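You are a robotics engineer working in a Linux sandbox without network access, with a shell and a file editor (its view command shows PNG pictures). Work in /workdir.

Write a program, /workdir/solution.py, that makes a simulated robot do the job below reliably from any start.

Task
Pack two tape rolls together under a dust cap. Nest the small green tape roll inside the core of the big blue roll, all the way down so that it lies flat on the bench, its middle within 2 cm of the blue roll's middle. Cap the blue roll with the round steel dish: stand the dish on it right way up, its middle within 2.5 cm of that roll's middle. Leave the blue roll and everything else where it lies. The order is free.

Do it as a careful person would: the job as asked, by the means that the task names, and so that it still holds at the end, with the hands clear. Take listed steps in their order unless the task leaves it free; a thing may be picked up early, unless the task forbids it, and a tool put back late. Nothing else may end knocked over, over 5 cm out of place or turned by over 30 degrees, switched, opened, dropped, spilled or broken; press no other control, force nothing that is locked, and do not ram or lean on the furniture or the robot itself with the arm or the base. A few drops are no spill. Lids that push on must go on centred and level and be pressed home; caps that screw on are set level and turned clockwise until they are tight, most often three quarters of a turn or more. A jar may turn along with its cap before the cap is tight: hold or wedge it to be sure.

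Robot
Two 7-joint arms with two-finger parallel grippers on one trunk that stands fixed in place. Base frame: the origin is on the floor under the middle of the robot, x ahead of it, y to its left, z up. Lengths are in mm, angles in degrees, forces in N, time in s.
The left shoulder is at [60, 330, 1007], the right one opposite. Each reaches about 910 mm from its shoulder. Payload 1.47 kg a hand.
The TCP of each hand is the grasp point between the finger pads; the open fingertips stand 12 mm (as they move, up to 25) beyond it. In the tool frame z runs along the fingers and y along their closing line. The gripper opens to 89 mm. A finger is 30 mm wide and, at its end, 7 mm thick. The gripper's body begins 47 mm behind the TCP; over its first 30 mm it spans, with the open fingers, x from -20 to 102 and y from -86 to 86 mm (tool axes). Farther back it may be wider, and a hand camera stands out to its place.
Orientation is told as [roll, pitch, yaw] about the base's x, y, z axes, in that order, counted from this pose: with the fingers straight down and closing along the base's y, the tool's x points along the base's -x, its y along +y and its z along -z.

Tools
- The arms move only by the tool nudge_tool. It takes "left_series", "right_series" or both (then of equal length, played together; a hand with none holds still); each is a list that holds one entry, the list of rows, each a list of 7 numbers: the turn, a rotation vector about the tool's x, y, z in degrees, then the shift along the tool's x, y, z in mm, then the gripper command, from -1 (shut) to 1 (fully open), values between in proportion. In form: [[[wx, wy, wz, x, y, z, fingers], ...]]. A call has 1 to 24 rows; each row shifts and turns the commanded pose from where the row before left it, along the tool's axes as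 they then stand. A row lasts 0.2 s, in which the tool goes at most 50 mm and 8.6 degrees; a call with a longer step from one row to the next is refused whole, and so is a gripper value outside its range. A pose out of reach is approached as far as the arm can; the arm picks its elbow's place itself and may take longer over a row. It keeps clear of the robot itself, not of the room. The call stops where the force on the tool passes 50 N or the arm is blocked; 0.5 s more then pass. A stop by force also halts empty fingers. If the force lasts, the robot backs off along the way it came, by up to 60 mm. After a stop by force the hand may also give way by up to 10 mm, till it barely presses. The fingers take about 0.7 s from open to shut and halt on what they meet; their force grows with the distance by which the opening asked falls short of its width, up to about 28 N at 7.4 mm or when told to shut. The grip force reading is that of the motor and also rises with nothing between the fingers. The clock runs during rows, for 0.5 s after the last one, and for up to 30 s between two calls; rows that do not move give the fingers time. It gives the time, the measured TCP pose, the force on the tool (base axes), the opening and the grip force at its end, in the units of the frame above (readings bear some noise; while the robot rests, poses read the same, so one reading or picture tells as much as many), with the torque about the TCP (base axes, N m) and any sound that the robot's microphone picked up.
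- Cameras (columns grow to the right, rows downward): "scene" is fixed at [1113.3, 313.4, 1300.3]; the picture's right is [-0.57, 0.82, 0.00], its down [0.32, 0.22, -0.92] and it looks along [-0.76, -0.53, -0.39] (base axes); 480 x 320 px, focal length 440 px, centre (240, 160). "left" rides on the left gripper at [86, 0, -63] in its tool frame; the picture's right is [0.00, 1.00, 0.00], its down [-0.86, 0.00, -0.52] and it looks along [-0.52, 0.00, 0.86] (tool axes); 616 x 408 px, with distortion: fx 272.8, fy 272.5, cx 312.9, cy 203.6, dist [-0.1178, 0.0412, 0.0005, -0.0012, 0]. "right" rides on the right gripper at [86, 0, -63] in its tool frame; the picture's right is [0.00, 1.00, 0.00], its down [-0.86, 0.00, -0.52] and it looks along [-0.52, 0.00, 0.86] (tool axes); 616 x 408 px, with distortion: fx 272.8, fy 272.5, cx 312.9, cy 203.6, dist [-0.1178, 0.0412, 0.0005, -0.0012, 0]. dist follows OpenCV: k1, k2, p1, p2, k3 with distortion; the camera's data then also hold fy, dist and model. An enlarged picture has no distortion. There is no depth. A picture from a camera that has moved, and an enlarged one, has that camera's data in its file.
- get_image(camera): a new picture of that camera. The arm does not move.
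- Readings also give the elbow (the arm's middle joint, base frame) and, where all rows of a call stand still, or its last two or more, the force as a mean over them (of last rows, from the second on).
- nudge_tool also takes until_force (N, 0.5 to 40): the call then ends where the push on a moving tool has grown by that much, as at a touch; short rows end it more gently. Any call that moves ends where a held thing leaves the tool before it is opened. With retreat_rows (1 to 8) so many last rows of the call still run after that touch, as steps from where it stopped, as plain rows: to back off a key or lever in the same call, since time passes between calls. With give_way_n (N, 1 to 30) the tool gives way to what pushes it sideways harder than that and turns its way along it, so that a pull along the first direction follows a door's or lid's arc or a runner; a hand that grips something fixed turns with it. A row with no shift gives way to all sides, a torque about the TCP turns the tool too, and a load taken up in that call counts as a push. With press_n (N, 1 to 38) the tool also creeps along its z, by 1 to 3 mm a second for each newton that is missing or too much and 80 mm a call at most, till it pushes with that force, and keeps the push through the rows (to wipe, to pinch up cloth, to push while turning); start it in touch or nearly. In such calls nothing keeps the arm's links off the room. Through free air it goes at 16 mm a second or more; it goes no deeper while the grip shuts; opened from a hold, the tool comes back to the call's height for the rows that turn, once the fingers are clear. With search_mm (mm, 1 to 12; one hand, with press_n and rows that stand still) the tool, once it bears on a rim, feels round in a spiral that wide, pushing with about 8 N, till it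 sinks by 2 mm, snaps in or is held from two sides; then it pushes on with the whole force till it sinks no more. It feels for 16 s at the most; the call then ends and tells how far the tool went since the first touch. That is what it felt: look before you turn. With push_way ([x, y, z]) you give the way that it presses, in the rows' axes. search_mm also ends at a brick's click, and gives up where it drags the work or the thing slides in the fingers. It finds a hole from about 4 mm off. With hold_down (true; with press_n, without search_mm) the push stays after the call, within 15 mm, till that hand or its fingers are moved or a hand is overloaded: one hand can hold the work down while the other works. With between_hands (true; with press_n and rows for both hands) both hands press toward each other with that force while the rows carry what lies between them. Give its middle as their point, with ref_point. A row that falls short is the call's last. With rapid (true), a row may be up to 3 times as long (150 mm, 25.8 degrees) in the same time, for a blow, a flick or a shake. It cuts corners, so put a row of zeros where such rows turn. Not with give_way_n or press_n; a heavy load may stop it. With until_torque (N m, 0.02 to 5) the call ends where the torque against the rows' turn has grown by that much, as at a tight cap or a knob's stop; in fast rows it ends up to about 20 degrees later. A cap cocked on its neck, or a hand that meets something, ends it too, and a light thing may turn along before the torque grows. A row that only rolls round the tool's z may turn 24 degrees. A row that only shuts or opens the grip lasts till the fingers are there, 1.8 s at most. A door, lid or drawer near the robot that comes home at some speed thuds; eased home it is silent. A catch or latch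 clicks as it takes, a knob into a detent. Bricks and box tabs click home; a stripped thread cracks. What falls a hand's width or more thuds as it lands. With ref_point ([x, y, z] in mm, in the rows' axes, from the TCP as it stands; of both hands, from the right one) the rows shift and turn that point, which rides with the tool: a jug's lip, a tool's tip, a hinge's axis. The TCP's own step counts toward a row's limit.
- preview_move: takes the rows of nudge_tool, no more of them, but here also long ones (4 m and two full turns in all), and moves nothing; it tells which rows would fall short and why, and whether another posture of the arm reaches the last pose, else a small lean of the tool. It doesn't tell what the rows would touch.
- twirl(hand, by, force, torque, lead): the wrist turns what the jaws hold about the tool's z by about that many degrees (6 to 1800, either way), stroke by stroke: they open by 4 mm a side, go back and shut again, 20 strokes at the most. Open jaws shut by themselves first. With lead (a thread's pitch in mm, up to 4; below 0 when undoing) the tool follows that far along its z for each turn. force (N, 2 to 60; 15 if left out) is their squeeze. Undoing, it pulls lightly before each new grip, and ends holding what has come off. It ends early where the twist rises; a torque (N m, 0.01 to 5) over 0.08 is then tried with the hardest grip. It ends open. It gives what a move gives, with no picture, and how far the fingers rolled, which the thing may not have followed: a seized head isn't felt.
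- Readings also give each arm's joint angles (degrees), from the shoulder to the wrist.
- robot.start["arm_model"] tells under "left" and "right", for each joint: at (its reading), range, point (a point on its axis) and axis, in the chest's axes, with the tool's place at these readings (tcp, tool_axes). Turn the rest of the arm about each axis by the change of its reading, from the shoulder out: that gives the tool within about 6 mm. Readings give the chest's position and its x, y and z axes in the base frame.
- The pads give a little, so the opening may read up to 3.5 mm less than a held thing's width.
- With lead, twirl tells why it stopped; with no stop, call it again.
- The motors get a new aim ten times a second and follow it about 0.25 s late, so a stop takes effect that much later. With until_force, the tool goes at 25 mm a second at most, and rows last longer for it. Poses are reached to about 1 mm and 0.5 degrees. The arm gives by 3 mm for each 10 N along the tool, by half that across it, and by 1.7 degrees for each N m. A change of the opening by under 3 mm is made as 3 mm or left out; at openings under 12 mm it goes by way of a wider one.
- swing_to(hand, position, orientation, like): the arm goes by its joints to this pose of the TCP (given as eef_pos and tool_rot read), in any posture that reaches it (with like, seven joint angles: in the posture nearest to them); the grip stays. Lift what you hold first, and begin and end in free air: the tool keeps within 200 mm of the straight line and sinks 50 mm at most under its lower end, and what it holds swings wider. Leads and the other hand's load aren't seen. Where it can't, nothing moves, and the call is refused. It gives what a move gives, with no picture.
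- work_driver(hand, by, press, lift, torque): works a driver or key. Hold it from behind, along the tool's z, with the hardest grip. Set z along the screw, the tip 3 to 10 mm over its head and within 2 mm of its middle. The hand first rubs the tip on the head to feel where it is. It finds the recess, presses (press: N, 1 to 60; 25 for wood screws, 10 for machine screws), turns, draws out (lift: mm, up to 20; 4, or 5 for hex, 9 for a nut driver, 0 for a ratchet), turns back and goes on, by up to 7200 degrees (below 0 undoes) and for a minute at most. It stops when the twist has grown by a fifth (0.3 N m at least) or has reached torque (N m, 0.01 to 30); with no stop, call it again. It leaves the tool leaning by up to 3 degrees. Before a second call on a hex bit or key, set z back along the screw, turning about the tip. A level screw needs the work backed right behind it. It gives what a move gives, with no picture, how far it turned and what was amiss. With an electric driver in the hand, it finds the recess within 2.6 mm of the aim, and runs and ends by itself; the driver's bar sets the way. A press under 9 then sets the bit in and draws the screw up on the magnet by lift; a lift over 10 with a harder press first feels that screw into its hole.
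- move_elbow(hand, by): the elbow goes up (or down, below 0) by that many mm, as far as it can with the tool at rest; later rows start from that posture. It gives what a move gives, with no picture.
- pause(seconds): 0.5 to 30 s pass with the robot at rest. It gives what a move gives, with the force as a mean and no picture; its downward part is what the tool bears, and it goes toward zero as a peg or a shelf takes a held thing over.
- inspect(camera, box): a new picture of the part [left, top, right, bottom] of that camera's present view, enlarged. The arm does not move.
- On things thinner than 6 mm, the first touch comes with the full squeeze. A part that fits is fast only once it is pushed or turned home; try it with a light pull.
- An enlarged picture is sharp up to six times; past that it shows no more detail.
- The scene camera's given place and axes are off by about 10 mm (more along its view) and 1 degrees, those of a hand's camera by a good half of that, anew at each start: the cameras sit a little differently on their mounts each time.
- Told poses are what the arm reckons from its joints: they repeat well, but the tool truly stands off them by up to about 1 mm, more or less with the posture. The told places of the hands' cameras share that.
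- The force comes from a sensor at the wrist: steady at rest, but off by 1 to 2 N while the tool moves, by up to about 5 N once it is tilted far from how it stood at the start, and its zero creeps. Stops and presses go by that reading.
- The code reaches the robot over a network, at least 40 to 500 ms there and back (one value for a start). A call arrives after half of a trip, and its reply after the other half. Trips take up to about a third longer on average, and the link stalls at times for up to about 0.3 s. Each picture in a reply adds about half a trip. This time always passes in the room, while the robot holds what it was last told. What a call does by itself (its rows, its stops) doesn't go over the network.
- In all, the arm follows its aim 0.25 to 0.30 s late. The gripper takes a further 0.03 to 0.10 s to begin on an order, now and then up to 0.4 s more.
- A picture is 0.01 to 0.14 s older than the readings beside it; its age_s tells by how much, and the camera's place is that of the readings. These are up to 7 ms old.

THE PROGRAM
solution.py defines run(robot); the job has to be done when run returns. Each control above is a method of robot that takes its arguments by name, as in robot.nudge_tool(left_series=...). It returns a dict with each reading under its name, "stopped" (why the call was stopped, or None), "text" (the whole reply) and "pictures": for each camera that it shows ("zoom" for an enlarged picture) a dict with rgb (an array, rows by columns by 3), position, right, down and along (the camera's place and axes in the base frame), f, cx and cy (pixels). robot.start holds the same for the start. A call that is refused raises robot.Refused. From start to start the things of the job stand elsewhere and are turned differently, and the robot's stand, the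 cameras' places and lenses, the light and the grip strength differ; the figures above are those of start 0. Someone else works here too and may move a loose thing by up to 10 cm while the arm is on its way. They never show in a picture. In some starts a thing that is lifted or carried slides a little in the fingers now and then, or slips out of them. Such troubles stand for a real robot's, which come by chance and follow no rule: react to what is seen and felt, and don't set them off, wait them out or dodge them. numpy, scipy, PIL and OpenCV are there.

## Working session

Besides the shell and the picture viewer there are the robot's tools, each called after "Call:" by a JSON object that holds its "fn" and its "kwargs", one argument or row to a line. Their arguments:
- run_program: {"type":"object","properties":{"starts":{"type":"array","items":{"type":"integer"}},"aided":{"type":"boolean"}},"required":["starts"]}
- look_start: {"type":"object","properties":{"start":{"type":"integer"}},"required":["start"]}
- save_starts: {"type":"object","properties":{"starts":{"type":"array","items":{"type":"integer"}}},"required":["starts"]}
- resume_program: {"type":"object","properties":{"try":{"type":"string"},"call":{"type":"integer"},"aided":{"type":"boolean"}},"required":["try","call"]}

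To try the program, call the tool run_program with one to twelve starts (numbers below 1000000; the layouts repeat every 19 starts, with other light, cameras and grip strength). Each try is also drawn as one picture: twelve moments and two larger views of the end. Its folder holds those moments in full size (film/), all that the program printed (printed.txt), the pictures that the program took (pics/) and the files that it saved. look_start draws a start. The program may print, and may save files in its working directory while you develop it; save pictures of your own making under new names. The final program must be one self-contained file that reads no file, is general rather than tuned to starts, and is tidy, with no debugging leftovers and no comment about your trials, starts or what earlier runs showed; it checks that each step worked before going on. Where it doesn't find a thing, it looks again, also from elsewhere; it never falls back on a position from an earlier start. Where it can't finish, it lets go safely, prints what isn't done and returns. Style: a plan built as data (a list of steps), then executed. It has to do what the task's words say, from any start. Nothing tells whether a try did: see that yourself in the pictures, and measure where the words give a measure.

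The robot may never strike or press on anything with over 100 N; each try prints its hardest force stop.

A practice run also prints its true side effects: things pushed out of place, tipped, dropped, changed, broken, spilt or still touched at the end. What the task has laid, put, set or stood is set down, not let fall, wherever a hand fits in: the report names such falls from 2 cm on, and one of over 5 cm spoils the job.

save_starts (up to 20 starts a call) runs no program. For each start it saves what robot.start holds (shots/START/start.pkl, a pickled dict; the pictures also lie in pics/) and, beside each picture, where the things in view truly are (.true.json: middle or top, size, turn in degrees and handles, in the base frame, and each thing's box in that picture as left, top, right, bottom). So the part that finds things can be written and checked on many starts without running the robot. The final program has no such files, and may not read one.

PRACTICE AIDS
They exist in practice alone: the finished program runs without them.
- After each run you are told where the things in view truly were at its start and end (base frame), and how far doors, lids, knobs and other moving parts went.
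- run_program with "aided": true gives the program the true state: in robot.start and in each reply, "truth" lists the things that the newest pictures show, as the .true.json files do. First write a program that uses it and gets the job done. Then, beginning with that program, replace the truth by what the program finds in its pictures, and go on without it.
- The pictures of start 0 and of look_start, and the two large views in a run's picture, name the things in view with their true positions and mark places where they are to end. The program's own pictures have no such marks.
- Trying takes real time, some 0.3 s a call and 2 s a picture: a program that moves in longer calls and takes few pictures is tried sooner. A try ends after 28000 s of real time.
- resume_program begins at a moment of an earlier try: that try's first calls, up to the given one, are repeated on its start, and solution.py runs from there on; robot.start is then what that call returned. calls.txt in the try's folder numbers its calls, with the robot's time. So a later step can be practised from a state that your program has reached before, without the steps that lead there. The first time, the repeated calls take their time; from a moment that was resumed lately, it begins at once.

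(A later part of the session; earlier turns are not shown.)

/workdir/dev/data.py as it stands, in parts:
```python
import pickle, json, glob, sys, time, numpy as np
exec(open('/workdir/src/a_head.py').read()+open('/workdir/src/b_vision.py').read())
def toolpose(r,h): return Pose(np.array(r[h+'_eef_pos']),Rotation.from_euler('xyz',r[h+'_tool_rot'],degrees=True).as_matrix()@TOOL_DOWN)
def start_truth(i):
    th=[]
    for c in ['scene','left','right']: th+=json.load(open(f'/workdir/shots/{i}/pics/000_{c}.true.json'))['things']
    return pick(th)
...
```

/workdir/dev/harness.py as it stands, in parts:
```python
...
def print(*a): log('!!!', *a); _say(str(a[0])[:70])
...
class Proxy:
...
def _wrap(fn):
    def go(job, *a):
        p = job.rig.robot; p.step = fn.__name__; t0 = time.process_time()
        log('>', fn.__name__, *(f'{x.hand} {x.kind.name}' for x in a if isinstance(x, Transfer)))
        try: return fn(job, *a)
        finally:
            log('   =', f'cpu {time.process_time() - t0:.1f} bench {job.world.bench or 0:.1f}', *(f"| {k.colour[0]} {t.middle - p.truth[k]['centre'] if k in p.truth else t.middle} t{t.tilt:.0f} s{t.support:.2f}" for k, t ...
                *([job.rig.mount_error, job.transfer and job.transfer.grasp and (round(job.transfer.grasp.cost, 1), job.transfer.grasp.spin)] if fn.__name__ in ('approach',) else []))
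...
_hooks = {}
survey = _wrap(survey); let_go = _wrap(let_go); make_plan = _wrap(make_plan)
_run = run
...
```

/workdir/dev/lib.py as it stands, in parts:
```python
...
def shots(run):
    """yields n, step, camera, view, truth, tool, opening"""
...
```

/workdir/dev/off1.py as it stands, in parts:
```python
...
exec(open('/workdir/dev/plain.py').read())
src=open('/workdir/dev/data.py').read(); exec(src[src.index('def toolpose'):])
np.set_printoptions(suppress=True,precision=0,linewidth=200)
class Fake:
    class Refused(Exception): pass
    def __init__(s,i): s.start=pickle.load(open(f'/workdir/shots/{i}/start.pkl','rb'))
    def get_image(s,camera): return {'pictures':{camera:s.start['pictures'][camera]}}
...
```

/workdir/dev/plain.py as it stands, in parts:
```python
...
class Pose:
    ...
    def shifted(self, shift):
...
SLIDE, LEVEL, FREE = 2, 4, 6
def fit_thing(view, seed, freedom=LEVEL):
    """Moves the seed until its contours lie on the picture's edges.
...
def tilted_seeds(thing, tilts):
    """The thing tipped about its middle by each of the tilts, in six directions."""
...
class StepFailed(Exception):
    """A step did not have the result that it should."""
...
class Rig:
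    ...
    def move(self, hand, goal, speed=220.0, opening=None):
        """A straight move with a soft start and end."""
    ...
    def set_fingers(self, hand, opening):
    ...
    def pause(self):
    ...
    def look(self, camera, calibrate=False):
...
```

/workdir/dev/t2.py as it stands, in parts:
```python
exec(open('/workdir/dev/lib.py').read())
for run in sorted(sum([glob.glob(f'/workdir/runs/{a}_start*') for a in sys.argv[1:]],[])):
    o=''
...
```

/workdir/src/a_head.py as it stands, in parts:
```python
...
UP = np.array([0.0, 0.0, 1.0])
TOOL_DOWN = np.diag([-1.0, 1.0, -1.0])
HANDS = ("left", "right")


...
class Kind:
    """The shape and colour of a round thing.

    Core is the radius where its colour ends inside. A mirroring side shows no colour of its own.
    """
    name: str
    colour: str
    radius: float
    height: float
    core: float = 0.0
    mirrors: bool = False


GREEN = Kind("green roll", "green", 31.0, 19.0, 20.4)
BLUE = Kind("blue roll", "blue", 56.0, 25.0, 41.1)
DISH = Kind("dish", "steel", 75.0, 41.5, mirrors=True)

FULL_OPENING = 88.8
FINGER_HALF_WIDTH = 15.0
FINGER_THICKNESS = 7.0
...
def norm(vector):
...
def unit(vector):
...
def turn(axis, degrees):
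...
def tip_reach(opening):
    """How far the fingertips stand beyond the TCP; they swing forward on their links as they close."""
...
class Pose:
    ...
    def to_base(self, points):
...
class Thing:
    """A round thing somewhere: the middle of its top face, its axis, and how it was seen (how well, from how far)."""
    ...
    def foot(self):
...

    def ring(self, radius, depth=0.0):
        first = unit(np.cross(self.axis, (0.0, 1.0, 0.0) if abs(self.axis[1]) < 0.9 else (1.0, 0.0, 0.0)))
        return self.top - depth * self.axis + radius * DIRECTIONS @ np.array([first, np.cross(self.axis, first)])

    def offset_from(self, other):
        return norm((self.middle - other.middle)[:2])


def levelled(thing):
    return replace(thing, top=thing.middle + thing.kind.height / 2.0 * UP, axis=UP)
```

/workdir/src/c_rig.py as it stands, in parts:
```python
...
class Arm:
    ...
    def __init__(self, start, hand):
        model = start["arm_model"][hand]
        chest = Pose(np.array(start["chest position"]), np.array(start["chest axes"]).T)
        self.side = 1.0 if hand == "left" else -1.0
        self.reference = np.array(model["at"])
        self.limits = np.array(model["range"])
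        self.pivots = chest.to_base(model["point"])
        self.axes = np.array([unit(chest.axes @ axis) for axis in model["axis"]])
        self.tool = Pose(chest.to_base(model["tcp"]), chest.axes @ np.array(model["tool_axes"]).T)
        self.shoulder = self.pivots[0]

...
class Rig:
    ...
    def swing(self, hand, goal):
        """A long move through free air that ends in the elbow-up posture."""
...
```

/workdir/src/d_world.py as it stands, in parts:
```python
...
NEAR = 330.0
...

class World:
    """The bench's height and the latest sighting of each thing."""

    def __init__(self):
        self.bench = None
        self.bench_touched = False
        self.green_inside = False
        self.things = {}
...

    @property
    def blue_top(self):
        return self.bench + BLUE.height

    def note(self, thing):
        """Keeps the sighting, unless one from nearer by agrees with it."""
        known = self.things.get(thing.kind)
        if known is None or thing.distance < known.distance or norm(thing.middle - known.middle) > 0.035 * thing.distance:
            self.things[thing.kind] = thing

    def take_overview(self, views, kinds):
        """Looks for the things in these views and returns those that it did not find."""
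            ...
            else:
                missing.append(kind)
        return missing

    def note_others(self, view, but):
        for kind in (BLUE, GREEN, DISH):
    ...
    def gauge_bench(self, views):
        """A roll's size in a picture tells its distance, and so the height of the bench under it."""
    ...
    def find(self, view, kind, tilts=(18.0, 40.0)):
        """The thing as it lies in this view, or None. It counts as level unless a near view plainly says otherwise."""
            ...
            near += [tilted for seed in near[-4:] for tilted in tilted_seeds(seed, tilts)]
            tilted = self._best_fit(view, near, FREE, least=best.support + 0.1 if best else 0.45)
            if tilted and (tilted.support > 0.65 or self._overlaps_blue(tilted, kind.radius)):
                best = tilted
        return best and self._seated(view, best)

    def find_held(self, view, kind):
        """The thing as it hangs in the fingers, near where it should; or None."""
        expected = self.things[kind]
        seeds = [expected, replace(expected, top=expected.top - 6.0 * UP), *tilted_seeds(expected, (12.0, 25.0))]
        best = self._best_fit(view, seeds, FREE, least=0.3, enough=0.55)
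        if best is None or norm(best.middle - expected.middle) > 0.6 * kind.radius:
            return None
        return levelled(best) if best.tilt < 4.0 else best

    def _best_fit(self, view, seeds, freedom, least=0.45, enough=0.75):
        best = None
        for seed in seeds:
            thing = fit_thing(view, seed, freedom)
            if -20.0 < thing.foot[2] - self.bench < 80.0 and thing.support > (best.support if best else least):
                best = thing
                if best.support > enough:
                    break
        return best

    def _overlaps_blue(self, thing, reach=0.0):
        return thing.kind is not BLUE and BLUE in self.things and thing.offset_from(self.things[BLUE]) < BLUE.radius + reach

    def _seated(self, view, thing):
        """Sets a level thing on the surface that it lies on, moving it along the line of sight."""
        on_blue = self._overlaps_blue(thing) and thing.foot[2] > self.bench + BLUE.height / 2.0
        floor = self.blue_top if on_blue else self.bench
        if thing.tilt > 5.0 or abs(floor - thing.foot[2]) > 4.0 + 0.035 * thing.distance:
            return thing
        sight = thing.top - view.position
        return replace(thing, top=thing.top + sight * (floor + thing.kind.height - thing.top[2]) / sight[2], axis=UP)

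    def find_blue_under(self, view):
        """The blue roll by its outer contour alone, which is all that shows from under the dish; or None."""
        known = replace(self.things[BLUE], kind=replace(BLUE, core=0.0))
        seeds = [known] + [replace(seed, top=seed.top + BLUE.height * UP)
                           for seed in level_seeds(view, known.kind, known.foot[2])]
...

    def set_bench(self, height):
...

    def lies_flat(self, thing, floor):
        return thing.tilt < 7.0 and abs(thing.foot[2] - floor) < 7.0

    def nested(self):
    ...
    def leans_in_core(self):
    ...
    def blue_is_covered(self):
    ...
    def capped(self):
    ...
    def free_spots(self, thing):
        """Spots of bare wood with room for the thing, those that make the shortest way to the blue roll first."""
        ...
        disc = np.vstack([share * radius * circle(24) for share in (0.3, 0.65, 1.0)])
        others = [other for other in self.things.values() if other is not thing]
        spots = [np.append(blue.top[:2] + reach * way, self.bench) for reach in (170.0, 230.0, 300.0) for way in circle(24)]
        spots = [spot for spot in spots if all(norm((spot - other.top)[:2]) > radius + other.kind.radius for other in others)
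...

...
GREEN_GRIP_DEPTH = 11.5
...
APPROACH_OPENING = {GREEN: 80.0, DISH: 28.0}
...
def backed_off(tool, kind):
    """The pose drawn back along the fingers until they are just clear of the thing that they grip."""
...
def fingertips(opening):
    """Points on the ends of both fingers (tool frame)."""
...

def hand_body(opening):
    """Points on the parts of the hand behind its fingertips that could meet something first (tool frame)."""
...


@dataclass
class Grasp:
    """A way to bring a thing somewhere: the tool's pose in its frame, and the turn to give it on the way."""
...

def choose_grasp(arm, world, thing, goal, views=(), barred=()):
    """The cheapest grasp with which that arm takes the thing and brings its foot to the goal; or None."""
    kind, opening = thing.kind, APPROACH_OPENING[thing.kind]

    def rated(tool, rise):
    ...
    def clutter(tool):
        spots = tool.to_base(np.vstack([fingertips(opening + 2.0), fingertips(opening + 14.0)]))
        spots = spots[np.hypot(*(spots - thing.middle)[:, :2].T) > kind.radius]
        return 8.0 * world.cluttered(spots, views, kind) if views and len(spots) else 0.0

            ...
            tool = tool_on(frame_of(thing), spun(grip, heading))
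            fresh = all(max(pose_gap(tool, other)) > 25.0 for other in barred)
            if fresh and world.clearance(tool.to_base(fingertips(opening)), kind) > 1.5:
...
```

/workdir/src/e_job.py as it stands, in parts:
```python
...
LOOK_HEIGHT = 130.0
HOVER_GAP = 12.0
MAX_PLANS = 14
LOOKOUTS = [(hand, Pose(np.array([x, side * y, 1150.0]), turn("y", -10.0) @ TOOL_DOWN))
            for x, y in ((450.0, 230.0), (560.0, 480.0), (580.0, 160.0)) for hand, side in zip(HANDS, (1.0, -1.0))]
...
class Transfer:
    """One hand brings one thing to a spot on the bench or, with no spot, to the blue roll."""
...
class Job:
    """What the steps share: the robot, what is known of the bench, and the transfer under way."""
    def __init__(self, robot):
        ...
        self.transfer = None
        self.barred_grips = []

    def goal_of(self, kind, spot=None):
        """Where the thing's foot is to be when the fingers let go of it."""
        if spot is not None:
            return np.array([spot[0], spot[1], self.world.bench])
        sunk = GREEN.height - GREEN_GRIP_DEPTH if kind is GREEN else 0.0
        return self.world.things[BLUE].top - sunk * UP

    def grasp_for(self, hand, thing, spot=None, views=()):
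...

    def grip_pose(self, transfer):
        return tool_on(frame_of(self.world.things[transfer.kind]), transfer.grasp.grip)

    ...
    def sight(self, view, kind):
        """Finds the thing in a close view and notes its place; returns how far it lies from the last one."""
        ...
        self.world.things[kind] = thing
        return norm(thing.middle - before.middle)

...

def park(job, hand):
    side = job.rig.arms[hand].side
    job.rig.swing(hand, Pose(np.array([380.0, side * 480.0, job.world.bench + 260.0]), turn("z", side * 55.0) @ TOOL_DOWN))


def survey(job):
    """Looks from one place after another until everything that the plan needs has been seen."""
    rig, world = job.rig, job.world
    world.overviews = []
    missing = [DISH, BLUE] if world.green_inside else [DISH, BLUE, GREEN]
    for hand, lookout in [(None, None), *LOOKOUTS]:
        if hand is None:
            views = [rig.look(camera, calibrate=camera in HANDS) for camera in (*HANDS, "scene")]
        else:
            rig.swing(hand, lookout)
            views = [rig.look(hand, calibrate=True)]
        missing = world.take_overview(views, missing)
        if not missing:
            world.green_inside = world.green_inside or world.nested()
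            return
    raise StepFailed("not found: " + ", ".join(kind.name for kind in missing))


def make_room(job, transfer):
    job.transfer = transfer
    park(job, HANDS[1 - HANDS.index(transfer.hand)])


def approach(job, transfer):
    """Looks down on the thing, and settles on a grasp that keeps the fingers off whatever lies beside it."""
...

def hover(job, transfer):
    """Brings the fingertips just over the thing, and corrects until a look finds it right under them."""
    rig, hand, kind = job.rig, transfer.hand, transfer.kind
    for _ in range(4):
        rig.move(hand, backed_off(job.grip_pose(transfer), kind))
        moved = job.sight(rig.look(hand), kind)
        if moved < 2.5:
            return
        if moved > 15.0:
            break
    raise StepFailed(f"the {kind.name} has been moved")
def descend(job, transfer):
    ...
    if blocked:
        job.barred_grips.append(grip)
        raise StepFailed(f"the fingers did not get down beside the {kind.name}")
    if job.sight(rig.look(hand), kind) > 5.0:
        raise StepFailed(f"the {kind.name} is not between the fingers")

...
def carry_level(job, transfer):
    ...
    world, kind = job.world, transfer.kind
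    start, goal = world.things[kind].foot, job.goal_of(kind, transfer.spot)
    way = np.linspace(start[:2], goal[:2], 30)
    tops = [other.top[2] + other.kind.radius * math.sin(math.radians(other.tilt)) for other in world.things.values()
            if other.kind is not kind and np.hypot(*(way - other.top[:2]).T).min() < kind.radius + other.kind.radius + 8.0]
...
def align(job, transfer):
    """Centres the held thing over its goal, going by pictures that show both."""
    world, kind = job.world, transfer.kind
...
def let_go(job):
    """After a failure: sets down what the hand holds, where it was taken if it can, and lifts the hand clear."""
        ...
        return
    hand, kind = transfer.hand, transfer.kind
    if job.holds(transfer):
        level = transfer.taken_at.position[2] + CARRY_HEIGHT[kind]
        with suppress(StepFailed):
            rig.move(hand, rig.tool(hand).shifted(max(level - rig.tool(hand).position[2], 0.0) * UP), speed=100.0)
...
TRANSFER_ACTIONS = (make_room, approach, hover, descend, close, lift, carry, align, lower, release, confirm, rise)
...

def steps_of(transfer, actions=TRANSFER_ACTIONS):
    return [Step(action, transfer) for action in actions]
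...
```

View /workdir/runs/010_start26/film.png

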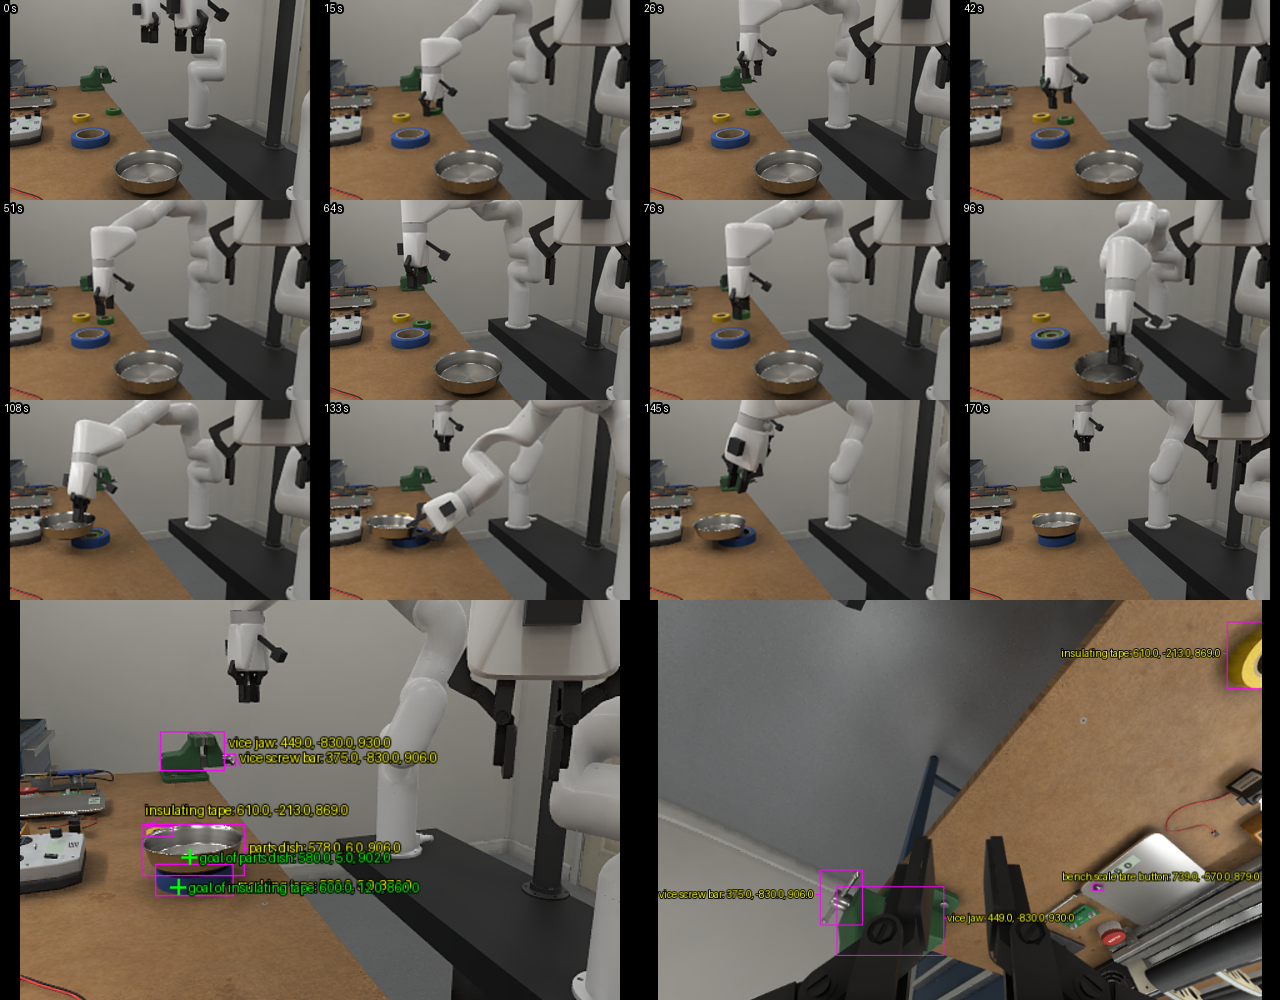

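```bash
cd /workdir; python3 - <<'EOF'
p='/workdir/src/d_world.py'; s=open(p).read()
s=s.replace('''            tilted = self._best_fit(view, near, FREE, least=best.support + 0.1 if best else 0.45)
            if tilted and (tilted.support > 0.65 or self._overlaps_blue(tilted, kind.radius)):
                best = tilted
''','''            best = self._best_fit(view, near, FREE, self._can_rest, least=best.support + 0.1 if best else 0.45) or best
''')
old=s[s.index("    def find_held"):s.index("    def _overlaps_blue")]
new='''    def find_held(self, view, kind):
        """The thing as it hangs in the fingers, near where it should; or None."""
        expected = self.things[kind]
        seeds = [expected, replace(expected, top=expected.top - 6.0 * UP), *tilted_seeds(expected, (12.0, 25.0))]
        best = self._best_fit(view, seeds, FREE, lambda thing: thing.shift_from(expected) < 0.8 * kind.radius,
                              least=0.3, enough=0.55)
        return levelled(best) if best and best.tilt < 4.0 else best

    def _best_fit(self, view, seeds, freedom, plausible=bool, least=0.45, enough=0.75):
        best = None
        for seed in seeds:
            thing = fit_thing(view, seed, freedom)
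            if thing.support > least and -20.0 < thing.foot[2] - self.bench < 80.0 and plausible(thing):
                best, least = thing, thing.support
                if least > enough:
                    break
        return best

    def _can_rest(self, thing):
        """Whether the thing can lie tilted like that. A rim fits its picture in two ways, and this tells them apart."""
        if thing.tilt > 45.0:
            return False
        if not self._overlaps_blue(thing, thing.kind.radius):
            return thing.support > 0.65
        away = (thing.middle - self.things[BLUE].middle)[:2]
        return thing.kind is GREEN or thing.tilt < 5.0 or unit(away) @ unit(thing.axis[:2]) > 0.6

'''
s=s.replace(old,new)
s=s.replace('''        spots = tool.to_base(np.vstack([fingertips(opening + 2.0), fingertips(opening + 14.0)]))
''','''        spots = tool.to_base(np.vstack([fingertips(opening + 2.0), fingertips(opening + 14.0), knuckles(opening)]))
''')
old=s[s.index("def hand_body"):s.index("@dataclass\nclass Grasp")]
new='''def knuckles(opening):
    return np.array([(x, side * (opening / 2.0 + y), tip_reach(opening) - back) for side in (1.0, -1.0)
                     for y, back in ((12.0, 17.0), (28.0, 42.0)) for x in (-FINGER_HALF_WIDTH, FINGER_HALF_WIDTH)])


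def hand_body(opening):
    """Points on the parts of the hand behind its fingertips that could meet something first (tool frame)."""
    housing = [(x, side * y, -47.0) for side in (1.0, -1.0)
               for x, y in ((-20.0, opening / 2.0 + 42.0), (20.0, opening / 2.0 + 42.0), (60.0, 25.0), (102.0, 25.0))]
    return np.vstack([knuckles(opening), housing])


'''
s=s.replace(old,new)
s=s.replace("norm(thing.middle - known.middle) > 0.035 * thing.distance","thing.shift_from(known) > 0.035 * thing.distance")
open(p,'w').write(s)
p='/workdir/src/a_head.py'; s=open(p).read()
s=s.replace('''        return norm((self.middle - other.middle)[:2])
''','''        return norm((self.middle - other.middle)[:2])

    def shift_from(self, other):
        """About how far its rim lies from where it did in the other sighting."""
        return math.hypot(norm(self.top - other.top), self.kind.radius * norm(self.axis - other.axis))
''')
open(p,'w').write(s)
p='/workdir/src/e_job.py'; s=open(p).read()
s=s.replace("return norm(thing.middle - before.middle)","return thing.shift_from(before)")
s=s.replace('''    for _ in range(4):
        rig.move(hand, backed_off(job.grip_pose(transfer), kind))
        moved = job.sight(rig.look(hand), kind)
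        if moved < 2.5:
            return
        if moved > 15.0:
''','''    for tolerance in (2.5, 3.5, 5.0):
        rig.move(hand, backed_off(job.grip_pose(transfer), kind))
        moved = job.sight(rig.look(hand), kind)
        if moved < tolerance:
            return
        if moved > 15.0:
''').replace("kind) > 5.0:\n        raise StepFailed(f\"the {kind.name} is not between","kind) > 7.0:\n        raise StepFailed(f\"the {kind.name} is not between").replace("MAX_PLANS = 14","MAX_PLANS = 24")
open(p,'w').write(s)
EOF
cat > dev/t3.py <<'EOF'
# all unheld sightings against the truth
exec(open('/workdir/dev/lib.py').read())
only=sys.argv[1]
for run in sorted(sum([glob.glob(f'/workdir/runs/{a}_start*') for a in sys.argv[2:]],[])):
    for n,step,h,mk,T,tool,op in shots(run):
        if h=='scene' or step not in('survey','approach','hover','descend','confirm'): continue
        for k in (GREEN,DISH):
            if k in T and BLUE in T and (T[k][1]>5 or only=='all') and norm((T[k][0]-tool.position)[:2])<200:
                v=mk(); w=World(); w.bench=860; w.things[BLUE]=Thing(BLUE,T[BLUE][0]+12.5*UP); t0=time.time()
                f=w.find(v,k); print(run[-11:],n,step,k.name,T[k][1],f and (f.middle-T[k][0],round(f.tilt),round(f.support,2)),f'{time.time()-t0:.1f}s')
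EOF
python3 dev/t3.py tilted 010
```

```text
010_start18 48 survey dish 25 (array([ 0.8, -0.8, -0.2]), 25, 0.89) 0.1s
010_start18 52 approach dish 25 (array([ 1.3, -1.3,  0.4]), 25, 0.81) 0.1s
010_start18 54 hover dish 25 (array([ 0.8, -1.3, -0.1]), 26, 0.69) 1.8s
010_start18 56 descend dish 25 (array([ 1.3, -1.3, -0.8]), 26, 0.64) 1.8s
010_start22 58 survey dish 23 (array([-1.2,  0.1, -0.5]), 21, 0.86) 0.2s
010_start22 63 approach dish 23 (array([-1.4, -1.4, -1.2]), 22, 0.64) 1.1s
010_start22 65 hover dish 23 (array([-2.2, -1.2, -1.3]), 23, 0.78) 0.2s
010_start22 67 descend dish 23 (array([-1.4, -1.1, -2. ]), 22, 0.69) 2.0s
010_start24 58 survey dish 22 (array([-0.7,  1.3, -1.3]), 22, 0.86) 0.1s
010_start24 62 approach dish 22 (array([-1.1,  0.5, -0.9]), 22, 0.92) 0.2s
010_start24 64 hover dish 22 (array([ 0.5,  0.6, -1.3]), 22, 0.72) 1.9s
010_start24 66 descend dish 22 (array([ 0.5,  0.3, -1.4]), 23, 0.78) 0.2s
010_start26 96 survey dish 29 (array([ 3.1,  1.9, -5.5]), 27, 0.67) 2.2s
010_start26 101 approach dish 29 (array([ 2.6, -0.4, -5.6]), 28, 0.56) 1.7s
010_start26 103 hover dish 29 (array([  3.3,   3.5, -12.7]), 24, 0.5) 1.9s
```

```bash
cd /workdir; python3 - <<'EOF'
p='/workdir/src/a_head.py'; s=open(p).read()
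old=s[s.index('    """The shape and colour'):s.index("FULL_OPENING =")]
new='''    """The shape and colour of a round thing.

    Core is the radius where its colour ends inside. A mirroring side shows no colour of its own.
    """
    name: str
    colour: str
    radius: float
    foot_radius: float
    height: float
    core: float = 0.0
    mirrors: bool = False


GREEN = Kind("green roll", "green", radius=31.0, foot_radius=31.0, height=19.0, core=20.4)
BLUE = Kind("blue roll", "blue", radius=56.0, foot_radius=56.0, height=25.0, core=41.1)
DISH = Kind("dish", "steel", radius=75.0, foot_radius=42.0, height=41.5, mirrors=True)

'''
s=s.replace(old,new)
s=s.replace('''    def ring(self, radius''','''    @property
    def lowest(self):
        return self.foot[2] - self.kind.foot_radius * norm(self.axis[:2])

    @property
    def highest(self):
        return self.top[2] + self.kind.radius * norm(self.axis[:2])

    def ring(self, radius''')
open(p,'w').write(s)
p='/workdir/src/d_world.py'; s=open(p).read()
old=s[s.index("    def _seated"):s.index("    def find_blue_under")]
new='''    def _seated(self, view, thing):
        """Sets a thing on the surface that it lies on, moving it along the line of sight."""
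        level = thing.tilt < 5.0
        if level:
            thing = levelled(thing)
        on_blue = self._overlaps_blue(thing) and thing.lowest > self.bench + BLUE.height / 2.0
        gap = (self.blue_top if on_blue else self.bench) - thing.lowest
        if abs(gap) > (4.0 if level else 12.0) + 0.035 * thing.distance:
            return thing
        sight = thing.top - view.position
        return replace(thing, top=thing.top + sight * gap / sight[2])

'''
s=s.replace(old,new)
open(p,'w').write(s)
p='/workdir/src/e_job.py'; s=open(p).read()
s=s.replace("tops = [other.top[2] + other.kind.radius * math.sin(math.radians(other.tilt)) for other in world.things.values()","tops = [other.highest for other in world.things.values()")
old=s[s.index("def survey"):s.index("def make_room")]
new='''def survey(job):
    """Looks from one place after another until everything that the plan needs has been seen."""
    rig, world = job.rig, job.world
    world.overviews = []
    missing = world.take_overview([rig.look(camera, calibrate=True) for camera in (*HANDS, "scene")], [DISH, BLUE, GREEN])
    for hand, lookout in LOOKOUTS:
        if missing:
            park(job, other_hand(hand))
            rig.swing(hand, lookout)
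            missing = world.take_overview([rig.look(hand, calibrate=True)], missing)
    if missing:
        raise StepFailed("not found: " + ", ".join(kind.name for kind in missing))


'''
s=s.replace(old,new)
s=s.replace("park(job, HANDS[1 - HANDS.index(transfer.hand)])","park(job, other_hand(transfer.hand))")
s=s.replace('''def park(job, hand):
    side = job.rig.arms[hand].side
    job.rig.swing(hand, Pose(np.array([380.0, side * 480.0, job.world.bench + 260.0]), turn("z", side * 55.0) @ TOOL_DOWN))
''','''def other_hand(hand):
    return HANDS[1 - HANDS.index(hand)]


def park(job, hand):
    job.rig.swing(hand, PARKING[hand])
''')
old=s[s.index("LOOKOUTS ="):s.index("@dataclass\nclass Transfer")]
new='''PARKING = {hand: Pose(np.array([380.0, side * 480.0, 1130.0]), turn("z", side * 55.0) @ TOOL_DOWN)
           for hand, side in SIDES.items()}
LOOKOUTS = [(hand, Pose(np.array([x, side * y, 1130.0]), turn("y", -10.0) @ TOOL_DOWN))
            for hand, side in SIDES.items() for x, y in ((520.0, 130.0), (540.0, 430.0), (620.0, 260.0))]


'''
s=s.replace(old,new)
open(p,'w').write(s)
p='/workdir/src/a_head.py'; s=open(p).read()
s=s.replace('HANDS = ("left", "right")','HANDS = ("left", "right")\nSIDES = {"left": 1.0, "right": -1.0}')
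open(p,'w').write(s)
p='/workdir/src/c_rig.py'; s=open(p).read()
s=s.replace('self.side = 1.0 if hand == "left" else -1.0','self.side = SIDES[hand]')
open(p,'w').write(s)
p='/workdir/src/d_world.py'; s=open(p).read()
s=s.replace('''            else:
                missing.append(kind)
        return missing
''','''            elif not (kind is GREEN and self.green_inside):
                missing.append(kind)
            if found and kind is GREEN and BLUE not in missing and min(thing.distance for thing in found) < NEAR:
                self.green_inside = self.nested()
        return missing
''')
open(p,'w').write(s)
EOF
python3 dev/t3.py tilted 010 | tail -7; sed -n '/^def make_plan/,$p' src/e_job.py
```

```text
010_start24 58 survey dish 22 (array([-1.5,  1. , -0. ]), 22, 0.86) 0.1s
010_start24 62 approach dish 22 (array([-1.7,  0.4, -0. ]), 22, 0.92) 0.1s
010_start24 64 hover dish 22 (array([-2.1,  1.7,  0.2]), 22, 0.72) 1.9s
010_start24 66 descend dish 22 (array([-4.7,  2.4,  0.3]), 23, 0.78) 0.1s
010_start26 96 survey dish 29 (array([-0.8,  0.9, -0.3]), 27, 0.67) 2.2s
010_start26 101 approach dish 29 (array([ 0.6, -1.6,  0.2]), 28, 0.56) 1.8s
010_start26 103 hover dish 29 (array([-1.7,  0.2, -1.7]), 24, 0.5) 2.0s
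def make_plan(job):
    """The steps that can be laid down from what was last seen; none when the job is done."""
    world = job.world
    if world.green_inside:
        return [] if world.capped() else bring_to_blue(job, world.things[DISH])
    if world.blue_is_covered():
        return set_aside(job, world.things[DISH])
    if world.leans_in_core():
        hand = min(HANDS, key=lambda hand: norm(job.rig.arms[hand].shoulder - world.things[BLUE].top))
        return steps_of(Transfer(hand, GREEN), (make_room, push_in, release, confirm, rise))
    return bring_to_blue(job, world.things[GREEN])


def run(robot):
    job, up_to_date = Job(robot), False
    for _ in range(MAX_PLANS):
        try:
            if not up_to_date:
                survey(job)
            plan = make_plan(job)
            if not plan:
                break
            for step in plan:
                step.action(job, step.transfer)
            up_to_date = True
        except StepFailed as failure:
            print(f"{failure}; looking again")
            let_go(job)
            up_to_date = False
    for hand in HANDS:
        with suppress(StepFailed):
            park(job, hand)
    if not job.world.green_inside:
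        print("Not done: the green roll is not nested in the blue roll.")
    if not job.world.capped():
        print("Not done: the dish does not cap the blue roll.")
```

```bash
cd /workdir; python3 - <<'EOF'
p='/workdir/src/d_world.py'; s=open(p).read()
s=s.replace('''        sight = thing.top - view.position
        return replace(thing, top=thing.top + sight * gap / sight[2])
''','''        sight = unit(thing.top - view.position)
        along = gap * sight[2] / (sight[2] ** 2 + (60.0 / thing.distance) ** 2)
        return replace(thing, top=thing.top + np.append(along * sight[:2], gap))
''').replace('''"""Sets a thing on the surface that it lies on, moving it along the line of sight."""''','''"""Sets a thing on the surface that it lies on; the farther off it is, the more along the line of sight."""''')
old=s[s.index("class World:"):s.index("    @property\n    def blue_top")]
new='''@dataclass
class World:
    """The bench's height and the latest sighting of each thing."""
    bench: float = None
    bench_touched: bool = False
    green_inside: bool = False
    things: dict = field(default_factory=dict)
    overviews: list = field(default_factory=list)

'''
s=s.replace(old,new)
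s=s.replace('''    def lies_flat(self''','''    def goal_of(self, kind, spot=None):
        """Where the thing's foot is to be when the fingers let go of it: on that spot, or else at the blue roll."""
        if spot is not None:
            return np.append(spot[:2], self.bench)
        return self.things[BLUE].top - (GREEN.height - GREEN_GRIP_DEPTH if kind is GREEN else 0.0) * UP

    def lies_flat(self''')
s=s.replace('''        others = [other for other in self.things.values() if other is not thing]
''','''        others = [other for other in self.things.values() if other.kind is not thing.kind]
''')
open(p,'w').write(s)

p='/workdir/src/e_job.py'; s=open(p).read()
old=s[s.index("    def goal_of"):s.index("    def grip_pose")]
s=s.replace(old,'')
s=s.replace("job.goal_of(","world.goal_of(")
old=s[s.index("def survey"):s.index("def make_room")]
new='''def look_out(job, hand, lookout):
    park(job, other_hand(hand))
    job.rig.swing(hand, lookout)
    return job.rig.look(hand, calibrate=True)


def survey(job, thorough):
    """Looks from one place after another until everything has been seen; if thorough, from all of them."""
    job.world.overviews = []
    views = [job.rig.look(camera, calibrate=True) for camera in (*HANDS, "scene")]
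    further_views = (look_out(job, hand, lookout) for hand, lookout in LOOKOUTS)
    missing = job.world.take_overview(views + list(further_views) if thorough else views, [DISH, BLUE, GREEN])
    while missing:
        view = next(further_views, None)
        if view is None:
            raise StepFailed("not found: " + ", ".join(kind.name for kind in missing))
        missing = job.world.take_overview([view], missing)


'''
s=s.replace(old,new)
old=s[s.index("def approach"):s.index("def hover")]
new='''def settle_grasp(job, transfer, views=()):
    world, hand, kind = job.world, transfer.hand, transfer.kind
    transfer.grasp = choose_grasp(job.rig.arms[hand], world, kind, transfer.spot, views)
    if transfer.grasp is None:
        raise StepFailed(f"the {hand} hand has no grasp on the {kind.name}")


def approach(job, transfer):
    """Looks down on the thing, and settles on a grasp that keeps the fingers off whatever lies beside it."""
    rig, world, hand, kind = job.rig, job.world, transfer.hand, transfer.kind
    settle_grasp(job, transfer)
    rig.swing(hand, job.grip_pose(transfer).shifted(LOOK_HEIGHT * UP))
    rig.set_fingers(hand, APPROACH_OPENING[kind])
    view = rig.look(hand, calibrate=True)
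    world.gauge_bench([view])
    job.sight(view, kind)
    world.note_others(view, kind)
    settle_grasp(job, transfer, [view, *world.overviews])


'''
s=s.replace(old,new)
s=s.replace("        self.barred_grips = []\n","").replace("job.barred_grips","world.barred_grips")
s=s.replace('''    hand, kind = transfer.hand, transfer.kind
    if job.holds''','''    hand, kind = transfer.hand, transfer.kind
    with suppress(StepFailed):
        rig.pause()
    if job.holds''')
i=s.index("@dataclass\nclass Step")
s=s[:i]+'''@dataclass
class Step:
    action: Callable
    transfer: Transfer


BRINGING = (make_room, approach, hover, descend, close, lift, carry, align, lower, release, confirm, rise)
PUSHING_IN = (make_room, push_in, release, confirm, rise)


def steps_of(transfer, actions=BRINGING):
    return [Step(action, transfer) for action in actions]


def foresee(world, kind, spot=None):
    """The bench as it will be once the thing stands on that spot or at the blue roll."""
    return replace(world, things={**world.things, kind: Thing(kind, world.goal_of(kind, spot) + kind.height * UP)})


def best_transfer(arms, world, kind, spot=None):
    """The transfer with the hand that does it best; None if neither can."""
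    grasps = {hand: grasp for hand in HANDS if (grasp := choose_grasp(arms[hand], world, kind, spot))}
    return Transfer(min(grasps, key=lambda hand: grasps[hand].cost), kind, spot) if grasps else None


def transfer_aside(arms, world, kind):
    """A transfer to a bare spot of the bench from which a hand can go on to the blue roll."""
    for spot in world.free_spots(world.things[kind])[:8]:
        transfer = best_transfer(arms, world, kind, spot)
        if transfer and best_transfer(arms, foresee(world, kind, spot), kind):
            return transfer
    raise StepFailed(f"no hand can bring the {kind.name} to the blue roll")


def steps_to_blue(arms, world, kind):
    """The steps that bring a thing to the blue roll, by way of the bench where no hand reaches both."""
    if transfer := best_transfer(arms, world, kind):
        return steps_of(transfer)
    aside = transfer_aside(arms, world, kind)
    return steps_of(aside) + steps_to_blue(arms, foresee(world, kind, aside.spot), kind)


def make_plan(arms, world):
    """The steps that finish the job, going by what was last seen."""
    plan = []
    if not world.green_inside:
        if world.blue_is_covered():
            aside = transfer_aside(arms, world, DISH)
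            plan += steps_of(aside)
            world = foresee(world, DISH, aside.spot)
        if world.leans_in_core():
            hand = min(HANDS, key=lambda hand: norm(arms[hand].shoulder - world.things[BLUE].top))
            plan += steps_of(Transfer(hand, GREEN), PUSHING_IN)
        else:
            plan += steps_to_blue(arms, world, GREEN)
        world = foresee(world, GREEN)
    if not world.capped():
        plan += steps_to_blue(arms, world, DISH)
    return plan


def run(robot):
    job, fruitless = Job(robot), 0
    for _ in range(MAX_PLANS):
        try:
            survey(job, thorough=fruitless >= 2)
            for step in make_plan(job.rig.arms, job.world):
                step.action(job, step.transfer)
            break
        except StepFailed as failure:
            print(f"Setback: {failure}.")
            fruitless = 0 if job.transfer and job.transfer.taken_at else fruitless + 1
            let_go(job)
        if fruitless > MAX_FRUITLESS_PLANS:
            break
    for hand in HANDS:
        with suppress(StepFailed):
            park(job, hand)
    if not job.world.green_inside:
        print("Not done: the green roll is not nested in the blue roll.")
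    if not job.world.capped():
        print("Not done: the dish does not cap the blue roll.")
'''
s=s.replace("MAX_PLANS = 24\n","MAX_PLANS = 24\nMAX_FRUITLESS_PLANS = 6\n")
open(p,'w').write(s)
p='/workdir/src/d_world.py'; s=open(p).read()
s=s.replace('''def choose_grasp(arm, world, thing, goal, views=(), barred=()):
    """The cheapest grasp with which that arm takes the thing and brings its foot to the goal; or None."""
    kind, opening = thing.kind, APPROACH_OPENING[thing.kind]
''','''def choose_grasp(arm, world, kind, spot=None, views=()):
    """The cheapest grasp with which that arm takes the thing and brings it to its goal; or None."""
    thing, goal, opening = world.things[kind], world.goal_of(kind, spot), APPROACH_OPENING[kind]
''').replace("for other in barred)","for other in world.barred_grips)")
s=s.replace("    overviews: list = field(default_factory=list)\n","    overviews: list = field(default_factory=list)\n    barred_grips: list = field(default_factory=list)\n")
open(p,'w').write(s)
p='/workdir/dev/harness.py'; s=open(p).read()
s=s.replace("actions=TRANSFER_ACTIONS","actions=BRINGING").replace("; make_plan = _wrap(make_plan)","").replace("def go(job, *a):","def go(job, *a, **kw):").replace("return fn(job, *a)","return fn(job, *a, **kw)")
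open(p,'w').write(s)
EOF
cat > dev/off2.py <<'EOF'
# planning with displaced things
exec(open('/workdir/dev/lib.py').read())
src=open('/workdir/dev/data.py').read(); exec(src[src.index('def start_truth'):])
class Fake:
    class Refused(Exception): pass
    def __init__(s,i): s.start=pickle.load(open(f'/workdir/shots/{i}/start.pkl','rb'))
    def get_image(s,camera): return {'pictures':{camera:s.start['pictures'][camera]}}
rng=np.random.default_rng(0)
for i in map(int,sys.argv[1:]):
    job=Job(Fake(i)); T=start_truth(i); survey(job,False); w=job.world; w.set_bench(860.); o=''
    for trial in range(7):
        w.things={k:Thing(k,T[k]+k.height/2*UP) for k in T}
        if trial:
            k=(GREEN,DISH,BLUE)[trial%3]
            while True:
                a=rng.uniform(0,6.28); p=w.things[k].top+100*np.array([math.cos(a),math.sin(a),0])
                if all(norm((p-t.top)[:2])>k.radius+t.kind.radius+5 for t in w.things.values() if t.kind is not k) and 420<p[0]<760: break
            w.things[k]=Thing(k,p)
        try: pl=make_plan(job.rig.arms,w); o+=' '+''.join(s.transfer.hand[0]+('*' if s.transfer.spot is not None else '') for s in pl if s.action is make_room)
        except StepFailed as e: o+=f' FAIL({k.name} {p.round()} {e})'
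    print(i,o,flush=True)
EOF
(python3 dev/off2.py $(seq 0 2 18) > /tmp/o1 2>&1 &  python3 dev/off2.py $(seq 1 2 17) > /tmp/o2 2>&1; wait); cat /tmp/o1 /tmp/o2
```

```text
0  rr rr rl rr rr rr rr
2  rl rl rr rl rl rl rl
4  rl rl ll ll rl ll ll
6  rl rr rl rl rl ll rl
8  rl rl rr rl rl rr rl
10  rl rl rl rl rl rl rl
12  ll ll ll ll ll ll rl
14  rl rl rl rl rl rl rl
16  rr rr rr rr rr rr rr
18  rr rl rr rr rl rr rr
1  rr rr rr rr rl rr rr
3  rr rr rr rr rl rr lr
5  rr rr rr rr rl rr rr
7  rr rr rr rr rr rr rr
9  ll ll ll ll ll ll ll
11  ll lr rl ll lr ll rl
13  rl rl rl rl rl rl rl
15  rr rr rr rr rr rr rr
17  rl rl rl rl rl rl rl
```

```bash
cd /workdir; ls; ls dev src runs; wc -l src/*.py; cat dev/build.sh
```

```text
dev
pics
runs
shots
solution.py
src
start0
dev:
build.sh
data.py
ev1.py
ev2.py
ev3.py
exp.py
exp_drop.py
harness.py
head.py
kin.py
lib.py
lib0.py
meas.py
off1.py
off2.py
plain.py
pp.py
show2.py
summ.py
t1.py
t2.py
t3.py
v1.py
v2.py
view.sh

runs:
002_start0
003_start0
003_start1
003_start4
004_start6
005_start13
006_start0
006_start1
006_start2
007_start10
007_start11
007_start3
007_start4
007_start5
007_start7
007_start8
007_start9
008_start12
008_start13
008_start14
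008_start15
008_start16
008_start17
009_start1
009_start12
010_start18
010_start19
010_start21
010_start22
010_start24
010_start26

src:
a_head.py
b_vision.py
c_rig.py
d_world.py
e_job.py
  141 src/a_head.py
  225 src/b_vision.py
  183 src/c_rig.py
  345 src/d_world.py
  372 src/e_job.py
 1266 total
#!/bin/bash
cd /workdir; cat src/a_head.py src/b_vision.py src/c_rig.py src/d_world.py src/e_job.py > dev/plain.py
if [ "$1" = log ]; then cat dev/plain.py dev/harness.py $2 > solution.py; else cp dev/plain.py solution.py; fi
python3 -c "import ast;ast.parse(open('/workdir/solution.py').read())"; wc -l solution.py
```

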